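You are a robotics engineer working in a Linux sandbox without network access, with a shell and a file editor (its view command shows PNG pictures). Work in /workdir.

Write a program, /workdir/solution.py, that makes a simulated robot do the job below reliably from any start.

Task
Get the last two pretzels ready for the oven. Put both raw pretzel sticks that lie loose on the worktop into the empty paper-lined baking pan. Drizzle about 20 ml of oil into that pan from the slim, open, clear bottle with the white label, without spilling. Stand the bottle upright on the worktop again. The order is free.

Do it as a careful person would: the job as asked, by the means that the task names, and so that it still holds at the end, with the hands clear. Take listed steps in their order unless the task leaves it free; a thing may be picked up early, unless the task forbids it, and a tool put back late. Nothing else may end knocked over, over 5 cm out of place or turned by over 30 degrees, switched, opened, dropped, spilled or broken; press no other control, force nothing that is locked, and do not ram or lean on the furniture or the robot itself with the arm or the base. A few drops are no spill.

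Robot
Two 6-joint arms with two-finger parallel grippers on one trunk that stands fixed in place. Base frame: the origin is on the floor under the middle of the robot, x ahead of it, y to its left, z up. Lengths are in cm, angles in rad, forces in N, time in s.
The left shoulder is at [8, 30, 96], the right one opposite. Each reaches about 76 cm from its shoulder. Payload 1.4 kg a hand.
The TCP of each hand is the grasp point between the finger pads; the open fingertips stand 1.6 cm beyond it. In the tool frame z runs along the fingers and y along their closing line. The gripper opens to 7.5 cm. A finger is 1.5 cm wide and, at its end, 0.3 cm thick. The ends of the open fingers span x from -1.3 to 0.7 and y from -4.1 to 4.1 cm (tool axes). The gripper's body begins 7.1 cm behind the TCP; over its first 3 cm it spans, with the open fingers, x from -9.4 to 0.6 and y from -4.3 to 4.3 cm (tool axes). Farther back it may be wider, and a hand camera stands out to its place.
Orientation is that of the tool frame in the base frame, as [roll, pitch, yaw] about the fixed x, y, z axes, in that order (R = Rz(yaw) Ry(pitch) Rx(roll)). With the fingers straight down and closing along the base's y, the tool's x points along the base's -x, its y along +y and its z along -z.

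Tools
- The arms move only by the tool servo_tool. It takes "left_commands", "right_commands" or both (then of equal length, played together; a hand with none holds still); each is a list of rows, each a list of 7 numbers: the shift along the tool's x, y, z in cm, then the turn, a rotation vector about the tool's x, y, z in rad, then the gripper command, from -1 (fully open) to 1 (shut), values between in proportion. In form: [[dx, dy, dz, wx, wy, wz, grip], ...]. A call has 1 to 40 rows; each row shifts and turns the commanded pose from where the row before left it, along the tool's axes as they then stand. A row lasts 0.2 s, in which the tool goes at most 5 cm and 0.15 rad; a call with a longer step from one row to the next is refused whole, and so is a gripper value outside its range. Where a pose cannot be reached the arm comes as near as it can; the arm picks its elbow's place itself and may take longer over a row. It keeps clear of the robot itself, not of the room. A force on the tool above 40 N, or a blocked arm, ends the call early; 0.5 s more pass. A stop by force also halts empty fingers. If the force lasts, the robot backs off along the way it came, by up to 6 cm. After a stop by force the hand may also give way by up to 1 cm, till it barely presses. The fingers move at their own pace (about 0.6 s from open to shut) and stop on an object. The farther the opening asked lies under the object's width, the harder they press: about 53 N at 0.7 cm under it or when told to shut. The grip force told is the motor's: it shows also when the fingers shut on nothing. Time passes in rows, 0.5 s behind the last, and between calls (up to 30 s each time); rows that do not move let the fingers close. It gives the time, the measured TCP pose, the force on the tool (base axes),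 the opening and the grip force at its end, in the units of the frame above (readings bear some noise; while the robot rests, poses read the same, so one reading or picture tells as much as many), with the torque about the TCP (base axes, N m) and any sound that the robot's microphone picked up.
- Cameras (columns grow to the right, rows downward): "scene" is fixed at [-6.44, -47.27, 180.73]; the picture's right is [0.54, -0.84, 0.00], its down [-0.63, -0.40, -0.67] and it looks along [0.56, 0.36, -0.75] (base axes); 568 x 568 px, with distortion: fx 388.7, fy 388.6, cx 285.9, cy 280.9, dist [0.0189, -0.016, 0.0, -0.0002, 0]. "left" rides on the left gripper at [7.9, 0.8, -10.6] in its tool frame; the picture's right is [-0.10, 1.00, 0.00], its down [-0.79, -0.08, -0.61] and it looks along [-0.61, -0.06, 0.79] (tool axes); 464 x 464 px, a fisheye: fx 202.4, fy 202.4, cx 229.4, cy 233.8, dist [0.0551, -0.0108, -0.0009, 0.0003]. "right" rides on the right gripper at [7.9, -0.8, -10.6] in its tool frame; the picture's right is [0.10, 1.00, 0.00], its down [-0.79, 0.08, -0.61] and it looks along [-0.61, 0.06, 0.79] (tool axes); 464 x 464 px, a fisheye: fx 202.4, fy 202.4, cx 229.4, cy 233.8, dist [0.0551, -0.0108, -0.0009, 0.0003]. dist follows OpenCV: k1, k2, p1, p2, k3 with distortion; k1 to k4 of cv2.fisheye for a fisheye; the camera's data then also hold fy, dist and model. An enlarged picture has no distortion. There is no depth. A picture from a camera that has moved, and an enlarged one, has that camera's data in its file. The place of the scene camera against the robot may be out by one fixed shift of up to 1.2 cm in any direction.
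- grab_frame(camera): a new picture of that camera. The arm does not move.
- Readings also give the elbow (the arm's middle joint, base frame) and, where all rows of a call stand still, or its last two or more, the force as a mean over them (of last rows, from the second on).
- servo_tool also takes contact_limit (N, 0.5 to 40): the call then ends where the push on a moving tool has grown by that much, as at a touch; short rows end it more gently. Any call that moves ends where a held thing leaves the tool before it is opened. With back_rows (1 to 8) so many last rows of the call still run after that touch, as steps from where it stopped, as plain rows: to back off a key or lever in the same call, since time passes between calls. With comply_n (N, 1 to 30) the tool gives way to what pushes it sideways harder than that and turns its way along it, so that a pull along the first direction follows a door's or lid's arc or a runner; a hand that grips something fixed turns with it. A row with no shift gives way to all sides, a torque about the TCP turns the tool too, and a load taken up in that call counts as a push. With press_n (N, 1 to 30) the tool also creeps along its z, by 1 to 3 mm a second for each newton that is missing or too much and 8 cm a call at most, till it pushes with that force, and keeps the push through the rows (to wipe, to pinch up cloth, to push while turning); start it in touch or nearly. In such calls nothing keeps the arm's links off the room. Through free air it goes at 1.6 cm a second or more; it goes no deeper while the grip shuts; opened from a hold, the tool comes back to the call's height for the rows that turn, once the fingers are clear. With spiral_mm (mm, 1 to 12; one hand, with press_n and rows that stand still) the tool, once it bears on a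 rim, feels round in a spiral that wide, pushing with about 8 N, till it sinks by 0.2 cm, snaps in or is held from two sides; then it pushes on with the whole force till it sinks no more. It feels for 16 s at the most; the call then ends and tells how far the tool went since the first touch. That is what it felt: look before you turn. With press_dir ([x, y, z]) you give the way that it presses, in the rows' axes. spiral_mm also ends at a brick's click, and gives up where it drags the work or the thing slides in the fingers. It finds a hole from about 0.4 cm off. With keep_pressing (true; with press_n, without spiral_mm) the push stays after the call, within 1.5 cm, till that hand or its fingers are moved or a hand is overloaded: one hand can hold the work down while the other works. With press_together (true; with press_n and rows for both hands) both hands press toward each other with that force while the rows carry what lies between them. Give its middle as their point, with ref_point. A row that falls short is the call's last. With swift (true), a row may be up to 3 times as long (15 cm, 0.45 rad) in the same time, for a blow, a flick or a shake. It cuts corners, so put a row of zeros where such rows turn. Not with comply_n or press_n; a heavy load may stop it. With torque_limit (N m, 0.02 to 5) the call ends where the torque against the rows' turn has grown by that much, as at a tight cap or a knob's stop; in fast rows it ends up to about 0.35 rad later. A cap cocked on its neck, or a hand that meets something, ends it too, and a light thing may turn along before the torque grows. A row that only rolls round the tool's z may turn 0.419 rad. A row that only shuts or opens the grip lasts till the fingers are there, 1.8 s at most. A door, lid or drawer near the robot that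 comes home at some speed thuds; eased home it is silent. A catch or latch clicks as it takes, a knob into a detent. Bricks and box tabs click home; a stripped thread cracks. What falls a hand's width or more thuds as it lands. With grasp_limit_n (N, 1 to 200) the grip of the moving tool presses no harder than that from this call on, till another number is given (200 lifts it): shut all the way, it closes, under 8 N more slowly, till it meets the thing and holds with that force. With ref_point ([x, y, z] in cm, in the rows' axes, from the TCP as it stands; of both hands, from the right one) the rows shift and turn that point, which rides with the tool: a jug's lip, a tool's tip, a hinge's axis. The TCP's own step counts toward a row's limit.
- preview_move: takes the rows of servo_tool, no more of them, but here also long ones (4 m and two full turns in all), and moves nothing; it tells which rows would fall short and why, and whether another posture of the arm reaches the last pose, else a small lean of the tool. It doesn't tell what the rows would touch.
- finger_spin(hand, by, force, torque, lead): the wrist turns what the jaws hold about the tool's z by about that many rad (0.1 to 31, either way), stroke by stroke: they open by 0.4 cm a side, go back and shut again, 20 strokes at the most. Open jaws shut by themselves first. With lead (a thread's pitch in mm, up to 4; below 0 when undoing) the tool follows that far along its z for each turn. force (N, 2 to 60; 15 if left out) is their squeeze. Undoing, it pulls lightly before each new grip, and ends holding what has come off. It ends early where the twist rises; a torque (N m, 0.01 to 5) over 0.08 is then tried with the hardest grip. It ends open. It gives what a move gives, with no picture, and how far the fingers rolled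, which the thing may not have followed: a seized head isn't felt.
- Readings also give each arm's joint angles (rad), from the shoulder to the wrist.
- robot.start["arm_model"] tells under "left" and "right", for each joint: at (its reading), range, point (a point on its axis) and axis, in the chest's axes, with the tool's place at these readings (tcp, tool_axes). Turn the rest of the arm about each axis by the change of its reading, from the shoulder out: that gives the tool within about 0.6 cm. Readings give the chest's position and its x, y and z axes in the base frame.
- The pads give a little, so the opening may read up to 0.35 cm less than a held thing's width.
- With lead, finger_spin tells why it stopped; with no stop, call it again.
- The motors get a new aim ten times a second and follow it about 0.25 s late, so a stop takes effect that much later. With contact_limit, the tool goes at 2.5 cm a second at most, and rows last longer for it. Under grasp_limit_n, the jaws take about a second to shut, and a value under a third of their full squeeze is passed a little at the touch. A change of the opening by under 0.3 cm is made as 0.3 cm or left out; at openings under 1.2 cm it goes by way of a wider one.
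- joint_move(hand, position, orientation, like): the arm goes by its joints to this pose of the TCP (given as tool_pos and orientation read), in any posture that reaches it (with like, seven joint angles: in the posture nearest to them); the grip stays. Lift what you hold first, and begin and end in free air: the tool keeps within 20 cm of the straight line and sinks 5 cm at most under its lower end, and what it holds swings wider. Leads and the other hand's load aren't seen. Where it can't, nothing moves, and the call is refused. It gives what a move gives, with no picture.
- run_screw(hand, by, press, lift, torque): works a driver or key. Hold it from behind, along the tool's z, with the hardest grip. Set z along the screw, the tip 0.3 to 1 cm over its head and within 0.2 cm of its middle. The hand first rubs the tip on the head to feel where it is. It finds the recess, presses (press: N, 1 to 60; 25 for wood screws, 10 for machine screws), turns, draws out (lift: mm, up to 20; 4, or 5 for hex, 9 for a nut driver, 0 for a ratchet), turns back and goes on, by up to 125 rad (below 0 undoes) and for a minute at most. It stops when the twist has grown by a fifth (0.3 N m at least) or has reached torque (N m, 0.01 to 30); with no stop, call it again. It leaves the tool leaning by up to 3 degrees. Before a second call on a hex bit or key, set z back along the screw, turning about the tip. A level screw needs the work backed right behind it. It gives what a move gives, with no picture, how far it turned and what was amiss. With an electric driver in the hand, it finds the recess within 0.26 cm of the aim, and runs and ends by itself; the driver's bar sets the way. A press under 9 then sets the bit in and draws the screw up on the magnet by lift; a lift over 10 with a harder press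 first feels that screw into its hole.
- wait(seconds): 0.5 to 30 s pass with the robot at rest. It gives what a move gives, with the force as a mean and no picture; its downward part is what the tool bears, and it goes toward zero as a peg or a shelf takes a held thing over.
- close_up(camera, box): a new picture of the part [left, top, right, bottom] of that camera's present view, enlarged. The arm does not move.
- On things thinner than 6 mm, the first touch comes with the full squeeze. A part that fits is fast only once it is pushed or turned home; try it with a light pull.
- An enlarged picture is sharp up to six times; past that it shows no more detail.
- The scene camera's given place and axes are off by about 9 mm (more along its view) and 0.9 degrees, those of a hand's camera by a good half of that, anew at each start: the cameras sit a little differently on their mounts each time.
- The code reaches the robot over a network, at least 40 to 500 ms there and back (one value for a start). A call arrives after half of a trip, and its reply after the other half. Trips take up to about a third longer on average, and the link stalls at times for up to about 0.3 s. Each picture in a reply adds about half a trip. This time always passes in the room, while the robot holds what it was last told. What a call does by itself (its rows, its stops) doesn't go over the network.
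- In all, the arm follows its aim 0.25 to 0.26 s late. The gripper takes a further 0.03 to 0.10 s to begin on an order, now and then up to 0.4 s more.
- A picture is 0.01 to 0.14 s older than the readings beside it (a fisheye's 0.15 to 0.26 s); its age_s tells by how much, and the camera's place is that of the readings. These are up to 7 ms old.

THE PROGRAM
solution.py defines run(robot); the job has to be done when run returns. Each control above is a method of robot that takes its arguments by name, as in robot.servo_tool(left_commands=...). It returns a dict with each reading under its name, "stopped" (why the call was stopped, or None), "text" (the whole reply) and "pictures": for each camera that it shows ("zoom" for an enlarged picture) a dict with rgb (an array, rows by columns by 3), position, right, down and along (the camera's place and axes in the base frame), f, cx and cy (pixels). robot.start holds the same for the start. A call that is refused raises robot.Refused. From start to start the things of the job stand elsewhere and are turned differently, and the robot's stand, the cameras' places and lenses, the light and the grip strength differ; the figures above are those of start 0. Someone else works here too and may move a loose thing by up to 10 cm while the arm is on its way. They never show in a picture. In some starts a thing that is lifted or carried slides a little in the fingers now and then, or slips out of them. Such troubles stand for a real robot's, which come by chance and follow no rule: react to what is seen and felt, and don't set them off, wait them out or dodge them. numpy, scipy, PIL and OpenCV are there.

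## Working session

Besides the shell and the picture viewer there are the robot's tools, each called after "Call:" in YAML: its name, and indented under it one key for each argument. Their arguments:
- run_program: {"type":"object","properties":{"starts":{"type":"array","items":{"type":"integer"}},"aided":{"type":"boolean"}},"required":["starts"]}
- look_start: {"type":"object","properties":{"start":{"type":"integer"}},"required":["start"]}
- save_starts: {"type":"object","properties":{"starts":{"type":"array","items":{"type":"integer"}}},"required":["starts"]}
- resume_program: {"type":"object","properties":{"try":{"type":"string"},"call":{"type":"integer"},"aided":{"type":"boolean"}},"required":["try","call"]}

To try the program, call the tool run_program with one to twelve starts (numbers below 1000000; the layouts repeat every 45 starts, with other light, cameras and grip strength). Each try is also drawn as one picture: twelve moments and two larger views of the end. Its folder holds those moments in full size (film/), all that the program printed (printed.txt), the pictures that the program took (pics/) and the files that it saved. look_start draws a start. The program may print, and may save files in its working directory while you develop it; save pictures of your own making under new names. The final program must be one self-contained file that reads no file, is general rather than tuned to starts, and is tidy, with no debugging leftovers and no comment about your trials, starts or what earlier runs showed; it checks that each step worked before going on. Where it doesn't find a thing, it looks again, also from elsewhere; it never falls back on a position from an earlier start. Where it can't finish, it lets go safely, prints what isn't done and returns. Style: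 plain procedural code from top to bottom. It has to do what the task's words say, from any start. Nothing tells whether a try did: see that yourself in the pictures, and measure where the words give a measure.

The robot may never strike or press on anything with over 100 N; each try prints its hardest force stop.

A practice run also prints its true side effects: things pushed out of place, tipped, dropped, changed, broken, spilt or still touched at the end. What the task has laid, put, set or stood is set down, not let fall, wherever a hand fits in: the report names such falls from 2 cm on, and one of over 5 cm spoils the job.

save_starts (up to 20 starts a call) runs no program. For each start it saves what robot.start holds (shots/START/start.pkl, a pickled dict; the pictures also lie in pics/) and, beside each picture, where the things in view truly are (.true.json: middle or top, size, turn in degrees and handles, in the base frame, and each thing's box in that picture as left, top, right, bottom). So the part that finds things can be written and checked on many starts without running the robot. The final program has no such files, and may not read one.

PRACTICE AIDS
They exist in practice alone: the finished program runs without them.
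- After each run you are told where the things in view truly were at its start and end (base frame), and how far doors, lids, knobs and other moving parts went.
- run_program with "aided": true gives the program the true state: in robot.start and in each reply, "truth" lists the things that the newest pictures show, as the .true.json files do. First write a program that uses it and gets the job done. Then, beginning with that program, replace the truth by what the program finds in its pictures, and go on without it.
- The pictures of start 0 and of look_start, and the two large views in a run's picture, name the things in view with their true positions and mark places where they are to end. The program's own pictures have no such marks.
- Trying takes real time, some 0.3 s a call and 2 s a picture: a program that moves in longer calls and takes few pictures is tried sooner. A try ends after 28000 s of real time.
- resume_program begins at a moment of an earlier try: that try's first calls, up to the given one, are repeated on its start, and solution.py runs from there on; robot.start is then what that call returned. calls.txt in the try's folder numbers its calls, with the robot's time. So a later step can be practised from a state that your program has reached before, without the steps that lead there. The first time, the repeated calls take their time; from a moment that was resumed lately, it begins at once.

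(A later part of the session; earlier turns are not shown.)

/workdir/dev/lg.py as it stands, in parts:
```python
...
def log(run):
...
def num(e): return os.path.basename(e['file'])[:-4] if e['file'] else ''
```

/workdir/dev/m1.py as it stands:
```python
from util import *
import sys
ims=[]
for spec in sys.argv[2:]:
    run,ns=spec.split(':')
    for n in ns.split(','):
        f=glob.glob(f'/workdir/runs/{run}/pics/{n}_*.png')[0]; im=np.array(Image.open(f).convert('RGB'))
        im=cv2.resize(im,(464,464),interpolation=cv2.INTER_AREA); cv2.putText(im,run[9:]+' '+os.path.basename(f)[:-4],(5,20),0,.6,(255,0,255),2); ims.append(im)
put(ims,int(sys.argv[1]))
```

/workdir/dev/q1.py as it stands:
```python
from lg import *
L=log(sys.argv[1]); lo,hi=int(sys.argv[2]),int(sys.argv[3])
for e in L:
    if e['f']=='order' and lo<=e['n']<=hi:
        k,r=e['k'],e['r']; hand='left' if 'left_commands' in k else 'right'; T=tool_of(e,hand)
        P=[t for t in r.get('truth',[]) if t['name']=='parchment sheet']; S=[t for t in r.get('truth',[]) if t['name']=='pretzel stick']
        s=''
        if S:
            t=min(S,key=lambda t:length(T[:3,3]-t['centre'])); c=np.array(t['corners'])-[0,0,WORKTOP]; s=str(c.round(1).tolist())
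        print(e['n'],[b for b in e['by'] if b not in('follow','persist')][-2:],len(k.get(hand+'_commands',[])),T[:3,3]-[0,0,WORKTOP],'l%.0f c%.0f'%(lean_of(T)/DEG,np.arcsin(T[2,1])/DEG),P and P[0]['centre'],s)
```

```bash
cd /workdir/dev && python3 q1.py 018_start78 12 32 | cut -c1-220; echo; python3 q1.py 018_start89 18 62 | cut -c1-220
```

```text
12 ['line_up', 'glide'] 2 [45.3 19.4 10. ] l36 c-0 [51.6, -9.8, 92.7] [[46.2, 14.0, 0.5], [42.8, 29.1, 1.0], [41.8, 28.0, 0.5], [44.3, 13.4, 0.3]]
13 ['line_up', 'look'] 0 [ 27.9 -31.3  27.7] l50 c0 [51.6, -9.8, 92.7] [[46.2, 14.0, 0.5], [42.8, 29.1, 1.0], [41.8, 28.0, 0.5], [44.3, 13.4, 0.3]]
14 ['pick_stick', 'glide'] 3 [45.1 20.1  4.9] l36 c-0 [51.6, -9.8, 92.7] [[46.2, 14.0, 0.5], [42.8, 29.1, 1.0], [41.8, 28.0, 0.5], [44.3, 13.4, 0.3]]
15 ['feel_worktop', 'glide'] 1 [45.1 20.4  4. ] l36 c-0 [51.6, -9.8, 92.7] [[46.2, 14.0, 0.5], [42.8, 29.1, 1.0], [41.8, 28.0, 0.5], [44.3, 13.4, 0.3]]
16 ['feel_worktop', 'touch_down'] 14 [45.3 20.3  1.6] l37 c1 [51.6, -9.8, 92.7] [[46.2, 14.0, 0.5], [42.8, 29.1, 1.0], [41.8, 28.0, 0.5], [44.3, 13.4, 0.3]]
17 ['pick_stick', 'glide'] 1 [44.7 20.2  2. ] l36 c-1 [51.6, -9.8, 92.7] [[46.2, 14.0, 0.5], [42.8, 29.1, 1.0], [41.8, 28.0, 0.5], [44.3, 13.4, 0.3]]
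18 ['feel_worktop', 'glide'] 1 [44.9 20.4  2.2] l36 c-1 [51.6, -9.8, 92.7] [[46.2, 14.0, 0.4], [42.8, 29.1, 1.0], [41.8, 28.0, 0.5], [44.3, 13.4, 0.4]]
19 ['feel_worktop', 'touch_down'] 9 [45.  20.4  1.6] l36 c-0 [51.6, -9.8, 92.7] [[46.1, 13.9, 0.6], [42.6, 29.1, 1.0], [41.7, 27.9, 0.4], [44.1, 13.4, 0.3]]
20 ['move_stick', 'pick_stick'] 9 [45.  20.4  1.6] l36 c-0 [51.6, -9.8, 92.7] [[46.0, 13.7, 0.5], [42.4, 29.1, 0.9], [42.4, 29.1, 0.9], [44.0, 13.4, 0.2]]
21 ['carry_stick', 'ferry'] 22 [ 40.3 -10.   14.5] l37 c-9 [51.6, -9.8, 92.7] [[45.5, -12.5, 10.8], [36.2, -6.6, 8.7], [35.1, -8.1, 7.0], [44.2, -14.5, 10.6]]
22 ['check_pan', 'look'] 0 [ 27.9 -31.2  27.7] l50 c0 [51.6, -9.8, 92.7] [[45.5, -12.5, 10.8], [37.3, -6.4, 9.4], [35.1, -8.1, 7.0], [44.2, -14.5, 10.5]]
23 ['put_down', 'glide'] 3 [ 40.6 -10.7   8.5] l37 c-10 [50.1, -9.6, 92.7] [[45.8, -13.1, 4.5], [36.1, -6.8, 1.8], [34.7, -8.3, 1.7], [44.4, -15.1, 4.1]]
24 ['move_stick', 'put_down'] 8 [ 44.9 -14.1   4.8] l40 c-10 [51.6, -11.5, 92.9] [[49.8, -17.4, 1.5], [37.7, -9.3, 1.1], [36.6, -9.6, 1.4], [48.8, -19.5, 0.6]]
25 ['release_stick', 'set_opening'] 3 [ 44.9 -14.    4.4] l40 c-10 [51.5, -11.5, 92.9] [[49.9, -17.1, 1.0], [36.7, -9.2, 1.3], [36.7, -9.2, 1.3], [48.9, -19.4, 1.0]]
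26 ['release_stick', 'glide'] 2 [ 45.1 -13.6   7.2] l40 c-10 [51.8, -11.1, 92.8] [[50.1, -16.8, 1.3], [37.9, -9.2, 0.7], [36.8, -9.4, 1.2], [49.1, -19.1, 0.8]]
27 ['release_stick', 'glide'] 3 [ 44.8 -13.6  10.5] l42 c-11 [53.7, -9.8, 92.9] [[51.9, -13.7, 2.9], [38.7, -9.2, 0.6], [38.7, -9.2, 0.6], [51.4, -15.5, 1.3]]
28 ['move_stick', 'look'] 0 [ 27.9 -31.2  27.7] l50 c0 [53.7, -9.8, 92.9] [[51.7, -13.9, 2.7], [39.8, -8.8, 0.6], [38.7, -9.2, 0.5], [51.0, -15.7, 1.1]]
29 ['survey', 'travel'] 21 [25.4 19.9 27.5] l51 c-1 [53.5, -9.8, 92.8] [[32.4, 20.2, 21.0], [23.1, 23.7, 19.0], [22.0, 21.4, 16.4], [31.4, 18.2, 20.4]]
30 ['survey', 'look'] 0 [ 27.7 -25.   27.6] l50 c0 [53.5, -9.8, 92.8] [[32.7, 20.7, 21.1], [23.2, 23.4, 18.8], [22.3, 21.0, 16.2], [31.8, 18.5, 20.5]]
31 ['survey', 'look'] 0 [ 27.7 -25.   27.6] l50 c0 [53.5, -9.8, 92.8] [[32.8, 21.6, 21.1], [23.2, 23.4, 18.8], [22.6, 21.1, 16.0], [32.2, 19.4, 20.3]]
32 ['survey', 'look'] 0 [ 27.7 -25.   27.6] l50 c0 [53.5, -9.8, 92.8] [[32.7, 21.2, 21.0], [23.1, 23.7, 19.0], [22.3, 21.5, 16.1], [31.8, 19.0, 20.2]]

18 ['feel_worktop', 'touch_down'] 14 [50.5 22.2  2.4] l36 c2 [51.6, -2.4, 92.7] [[49.5, 16.5, 1.2], [49.5, 30.7, 0.8], [48.0, 31.6, 0.8], [48.2, 17.0, 0.2]]
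19 ['pick_stick', 'glide'] 1 [50.3 22.4  2.5] l36 c3 [51.6, -2.4, 92.7] [[49.5, 16.5, 1.2], [49.5, 30.7, 0.8], [48.0, 31.6, 0.8], [48.2, 17.0, 0.2]]
20 ['feel_worktop', 'glide'] 1 [50.2 22.5  2.9] l36 c2 [51.6, -2.4, 92.7] [[50.1, 16.4, 1.1], [49.4, 30.7, 0.8], [47.9, 31.6, 0.8], [48.7, 16.9, 0.3]]
21 ['feel_worktop', 'touch_down'] 9 [50.2 22.5  2.3] l36 c2 [51.6, -2.4, 92.7] [[50.9, 17.5, 0.8], [49.4, 30.7, 0.8], [47.9, 31.6, 0.8], [48.7, 16.9, 0.3]]
22 ['move_stick', 'pick_stick'] 9 [50.1 22.5  2.3] l37 c2 [51.6, -2.4, 92.7] [[51.1, 17.3, 0.8], [49.3, 30.8, 0.8], [47.8, 31.6, 0.7], [48.8, 16.8, 0.2]]
23 ['carry_stick', 'ferry'] 23 [44.5 -3.3 14.3] l38 c-6 [52.7, -12.2, 93.5] [[50.0, -4.4, 12.6], [44.0, 1.7, 3.0], [43.1, -0.8, 5.5], [49.4, -5.1, 12.5]]
24 ['check_pan', 'look'] 0 [ 27.9 -28.8  27.7] l50 c-0 [52.7, -12.2, 93.5] [[50.1, -4.3, 12.6], [44.0, 1.7, 2.9], [43.1, -0.8, 5.5], [49.4, -5.1, 12.4]]
25 ['check_pan', 'look'] 0 [ 27.9 -28.8  27.7] l50 c-0 [52.7, -12.2, 93.5] [[50.1, -4.3, 12.5], [43.9, 1.7, 2.9], [43.1, -0.9, 5.4], [49.4, -5.1, 12.3]]
26 ['check_pan', 'look'] 0 [ 27.9 -28.8  27.7] l50 c-0 [52.7, -12.2, 93.5] [[50.1, -4.6, 12.3], [44.8, 1.8, 1.8], [43.1, -0.8, 5.3], [48.6, -5.3, 13.3]]
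27 ['carry_stick', 'ferry'] 8 [44.5 -3.3 13.9] l37 c-6 [52.7, -12.3, 93.5] [[50.2, -4.7, 12.6], [44.7, 1.8, 1.6], [42.8, -0.8, 4.9], [48.7, -5.5, 12.5]]
28 ['carry_stick', 'ferry'] 8 [39.5 -9.  14.8] l37 c7 [50.1, -14.0, 93.4] [[43.5, -12.2, 12.2], [41.9, -3.6, 1.6], [39.3, -5.0, 5.3], [41.6, -12.4, 12.9]]
29 ['check_pan', 'look'] 0 [ 27.9 -28.8  27.7] l50 c-0 [50.1, -14.0, 93.4] [[43.5, -12.2, 12.2], [41.9, -3.6, 1.6], [39.3, -5.0, 5.3], [41.6, -12.5, 12.8]]
30 ['check_pan', 'look'] 0 [ 27.9 -28.8  27.7] l50 c-0 [50.1, -14.0, 93.4] [[43.5, -12.2, 12.1], [41.9, -3.6, 1.6], [39.2, -5.0, 5.3], [41.6, -12.5, 12.8]]
31 ['check_pan', 'look'] 0 [ 27.9 -28.8  27.7] l50 c-0 [50.1, -14.0, 93.4] [[43.6, -12.2, 12.1], [41.9, -3.6, 1.5], [39.2, -5.0, 5.2], [41.6, -12.5, 12.7]]
32 ['carry_stick', 'ferry'] 4 [ 43.5 -10.8  16.3] l43 c15 [51.7, -16.1, 94.5] [[46.8, -14.7, 13.8], [46.1, -6.2, 3.7], [43.9, -7.0, 3.9], [44.8, -14.8, 14.2]]
33 ['check_pan', 'look'] 0 [ 27.9 -28.8  27.7] l50 c-0 [51.6, -16.1, 94.5] [[46.8, -14.8, 14.0], [46.1, -6.3, 3.7], [43.9, -7.0, 4.0], [44.8, -14.9, 14.4]]
34 ['put_down', 'glide'] 3 [ 44.6 -11.3  12.5] l43 c15 [51.6, -15.8, 94.6] [[47.9, -15.8, 8.9], [45.8, -4.9, 1.8], [43.7, -5.6, 2.3], [46.3, -15.5, 8.7]]
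35 ['move_stick', 'put_down'] 8 [ 47.4 -15.6   7. ] l43 c15 [51.8, -13.9, 94.5] [[51.4, -19.2, 3.4], [45.7, -4.6, 2.1], [44.4, -5.4, 1.1], [49.8, -19.0, 2.7]]
36 ['release_stick', 'set_opening'] 3 [ 47.1 -15.3   6.2] l42 c15 [51.8, -13.8, 94.2] [[51.3, -19.1, 3.3], [45.6, -4.6, 2.2], [44.3, -5.2, 1.0], [49.8, -18.9, 2.6]]
37 ['release_stick', 'glide'] 2 [ 46.4 -15.9  10.4] l44 c15 [51.8, -13.7, 94.2] [[51.3, -19.1, 3.3], [45.5, -4.6, 2.3], [44.3, -5.2, 1.0], [49.8, -18.9, 2.5]]
38 ['release_stick', 'glide'] 1 [ 46.5 -15.8   9.8] l45 c15 [51.8, -13.7, 94.2] [[51.2, -19.1, 3.3], [45.4, -4.6, 2.3], [44.3, -5.2, 1.0], [49.8, -19.0, 2.5]]
39 ['move_stick', 'look'] 0 [ 27.9 -28.8  27.7] l50 c-0 [51.8, -13.7, 94.2] [[51.2, -19.1, 3.3], [45.4, -4.6, 2.3], [44.3, -5.2, 1.0], [49.8, -19.0, 2.5]]
40 ['survey', 'travel'] 20 [21.4 14.7 28. ] l52 c0 [51.8, -13.7, 94.2] [[41.2, 19.0, 0.5], [37.8, 34.1, 1.0], [36.8, 33.0, 0.5], [39.3, 18.4, 0.3]]
41 ['survey', 'look'] 0 [ 27.4 -35.7  27.7] l50 c-0 [51.8, -13.7, 94.2] [[51.2, -19.1, 3.3], [45.4, -4.6, 2.3], [44.3, -5.2, 1.0], [49.8, -19.0, 2.5]]
42 ['survey', 'look'] 0 [ 27.4 -35.7  27.7] l50 c-0 [51.8, -13.7, 94.2] [[51.2, -19.1, 3.3], [45.4, -4.6, 2.3], [44.3, -5.2, 1.0], [49.8, -19.0, 2.5]]
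43 ['survey', 'look'] 0 [ 27.4 -35.7  27.7] l50 c-0 [51.8, -13.7, 94.2] [[51.2, -19.1, 3.3], [45.4, -4.6, 2.3], [44.3, -5.2, 1.0], [49.8, -19.0, 2.5]]
44 ['face_bottle', 'travel'] 5 [ 27.8 -28.4  27.8] l50 c0 [51.8, -13.7, 94.2] [[51.2, -19.1, 3.3], [45.4, -4.6, 2.3], [44.3, -5.2, 1.0], [49.8, -19.0, 2.5]]
45 ['face_bottle', 'look'] 0 [ 27.8 -28.4  27.8] l50 c0 [51.8, -13.7, 94.2] [[51.2, -19.1, 3.3], [45.4, -4.6, 2.3], [44.3, -5.2, 1.0], [49.8, -19.0, 2.5]]
46 ['sight_bottle', 'look'] 0 [ 27.8 -28.4  27.8] l50 c0 [51.8, -13.7, 94.2] [[51.2, -19.1, 3.3], [45.4, -4.6, 2.3], [44.3, -5.2, 1.0], [49.8, -19.0, 2.5]]
47 ['make_room', 'travel'] 4 [ 27.7 -33.6  27.7] l50 c-0 [51.8, -13.7, 94.2] [[51.2, -19.1, 3.3], [45.4, -4.6, 2.3], [44.3, -5.2, 1.0], [49.8, -19.0, 2.5]]
48 ['line_up', 'travel'] 18 [38.3 28.1 12. ] l-9 c12 [51.8, -13.7, 94.2] [[41.2, 19.0, 0.5], [37.8, 34.1, 1.0], [36.8, 33.0, 0.5], [39.3, 18.4, 0.3]]
49 ['line_up', 'look'] 0 [ 27.7 -33.6  27.7] l50 c-0 [51.8, -13.7, 94.2] [[51.2, -19.1, 3.3], [45.4, -4.6, 2.3], [44.3, -5.2, 1.0], [49.8, -19.0, 2.5]]
50 ['line_up', 'travel'] 2 [41.  24.6 11.8] l-8 c14 [51.8, -13.7, 94.2] [[41.2, 19.0, 0.5], [37.8, 34.1, 1.0], [36.8, 33.0, 0.5], [39.3, 18.4, 0.3]]
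51 ['line_up', 'look'] 0 [ 27.7 -33.6  27.7] l50 c-0 [51.8, -13.7, 94.2] [[51.2, -19.1, 3.3], [45.4, -4.6, 2.3], [44.3, -5.2, 1.0], [49.8, -19.0, 2.5]]
52 ['line_up', 'glide'] 4 [40.8 24.   6. ] l-12 c4 [51.8, -13.7, 94.2] [[41.2, 19.0, 0.5], [37.8, 34.1, 1.0], [36.8, 33.0, 0.5], [39.3, 18.4, 0.3]]
53 ['line_up', 'look'] 0 [ 27.7 -33.6  27.7] l50 c-0 [51.8, -13.7, 94.2] [[51.2, -19.1, 3.3], [45.4, -4.6, 2.3], [44.3, -5.2, 1.0], [49.8, -19.0, 2.5]]
54 ['pick_stick', 'glide'] 1 [40.  24.1  4.9] l-13 c2 [51.8, -13.7, 94.2] [[41.2, 19.0, 0.5], [37.8, 34.1, 1.0], [36.8, 33.0, 0.5], [39.3, 18.4, 0.3]]
55 ['feel_worktop', 'glide'] 1 [40.1 23.9  4.2] l-12 c3 [51.8, -13.7, 94.2] [[41.2, 19.0, 0.5], [37.8, 34.1, 1.0], [36.8, 33.0, 0.5], [39.3, 18.4, 0.3]]
56 ['feel_worktop', 'touch_down'] 14 [40.3 23.8  1.9] l-12 c4 [51.8, -13.7, 94.2] [[41.2, 19.0, 0.5], [37.8, 34.1, 1.0], [36.8, 33.0, 0.5], [39.3, 18.4, 0.3]]
57 ['pick_stick', 'glide'] 1 [39.8 24.   2.4] l-12 c3 [51.8, -13.7, 94.2] [[41.2, 19.0, 0.5], [37.8, 34.1, 1.0], [36.8, 33.0, 0.5], [39.3, 18.4, 0.3]]
58 ['feel_worktop', 'glide'] 1 [40.  23.9  2.7] l-12 c2 [51.8, -13.7, 94.2] [[41.2, 18.9, 0.2], [37.8, 34.1, 1.0], [36.8, 32.9, 0.6], [39.2, 18.4, 0.5]]
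59 ['feel_worktop', 'touch_down'] 9 [40.  24.   1.8] l-12 c2 [51.8, -13.7, 94.2] [[41.2, 18.8, 0.5], [37.6, 34.0, 1.0], [36.7, 32.9, 0.4], [39.2, 18.4, 0.2]]
60 ['move_stick', 'pick_stick'] 9 [40.1 24.   1.8] l-12 c3 [51.8, -13.7, 94.2] [[41.5, 18.7, 0.4], [37.3, 34.0, 1.0], [37.3, 34.0, 1.0], [39.4, 18.3, 0.3]]
61 ['carry_stick', 'ferry'] 40 [24.7 13.9 25.8] l49 c5 [51.8, -13.7, 94.2] [[29.2, 11.8, 27.0], [25.0, 17.3, 19.3], [23.2, 15.9, 17.0], [28.3, 10.1, 26.3]]
62 ['carry_stick', 'ferry'] 23 [49.1 -7.2 15.9] l-4 c33 [51.9, -13.7, 94.0] [[53.6, -3.5, 7.1], [52.7, -2.0, 5.1], [43.1, -9.2, 10.5], [44.4, -9.6, 11.1]]
```

```bash
cd /workdir/dev && python3 - <<'EOF'
from lg import *
L=[e for e in log('018_start78') if e['f']=='order']
for e in L[20:46]:
    S=[t for t in e['r'].get('truth',[]) if t['name']=='pretzel stick']
    print(e['n'],'%.1f'%e['t'],num(e),e['by'][-2:],e['r'].get('left_opening'),[(t['centre'],t['top_z']) for t in S if t['centre'][1]<15 or t['centre'][2]>95 or t['centre'][0]<40])
EOF
```

```text
21 45.8 017_left ['persist', 'follow'] 1.59 [([40.1, -9.9, 102.5], 106.4)]
22 45.8 028_right ['check_pan', 'look'] None [([40.1, -9.9, 102.5], 106.4)]
23 47.3 028_right ['persist', 'follow'] 1.28 [([40.3, -10.4, 96.4], 100.5)]
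24 49.5 028_right ['put_down', 'follow'] 1.27 [([44.0, -13.7, 93.8], 96.9)]
25 50.9 028_right ['set_opening', 'follow'] 4.16 [([44.2, -13.2, 93.5], 95.8)]
26 51.9 028_right ['persist', 'follow'] 4.16 [([44.4, -13.1, 93.8], 96.4)]
27 53.0 028_right ['persist', 'follow'] 7.47 [([45.9, -11.5, 95.3], 99.0)]
28 53.0 036_left ['move_stick', 'look'] None [([45.8, -11.5, 95.3], 99.0)]
29 58.0 036_left ['persist', 'follow'] 7.46 [([26.8, 21.4, 112.5], 117.2)]
30 58.0 039_right ['survey', 'look'] None [([26.9, 21.4, 112.4], 117.2)]
31 58.0 040_left ['survey', 'look'] None [([27.1, 21.7, 112.3], 117.2)]
32 58.0 041_scene ['survey', 'look'] None [([26.9, 21.7, 112.4], 117.2)]
33 61.2 041_scene ['persist', 'follow'] 7.46 [([26.7, 21.5, 112.2], 117.2)]
34 61.2 043_right ['face_bottle', 'look'] None [([26.7, 21.5, 112.2], 117.2)]
35 61.2 044_zoom ['sight_bottle', 'look'] None [([26.7, 21.5, 112.2], 117.2)]
36 64.5 044_zoom ['persist', 'follow'] 7.46 [([26.8, 21.6, 112.1], 117.1)]
37 68.8 044_zoom ['persist', 'follow'] 7.46 [([55.3, 16.4, 98.1], 103.4)]
38 68.8 048_left ['line_up', 'look'] None [([55.2, 16.4, 98.1], 103.4)]
39 73.0 048_left ['persist', 'follow'] 7.46 [([27.3, 20.0, 1.3], 2.8)]
40 73.0 051_right ['survey', 'look'] None [([27.3, 20.0, 1.3], 2.8)]
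41 73.0 052_left ['survey', 'look'] None [([27.3, 19.9, 1.3], 2.8)]
42 73.0 053_scene ['survey', 'look'] None [([27.3, 19.9, 1.3], 2.8)]
43 75.2 053_scene ['persist', 'follow'] 7.46 [([27.3, 19.9, 1.3], 2.8)]
44 75.2 055_right ['face_bottle', 'look'] None [([27.3, 19.9, 1.3], 2.8)]
45 75.2 056_zoom ['sight_bottle', 'look'] None [([27.3, 19.9, 1.3], 2.8)]
46 78.2 056_zoom ['persist', 'follow'] 7.46 [([27.3, 19.9, 1.3], 2.8)]
```

```bash
cd /workdir/dev && python3 m1.py 3 018_start78:028,036,039,040,041,048
```

```text
(no output)
```

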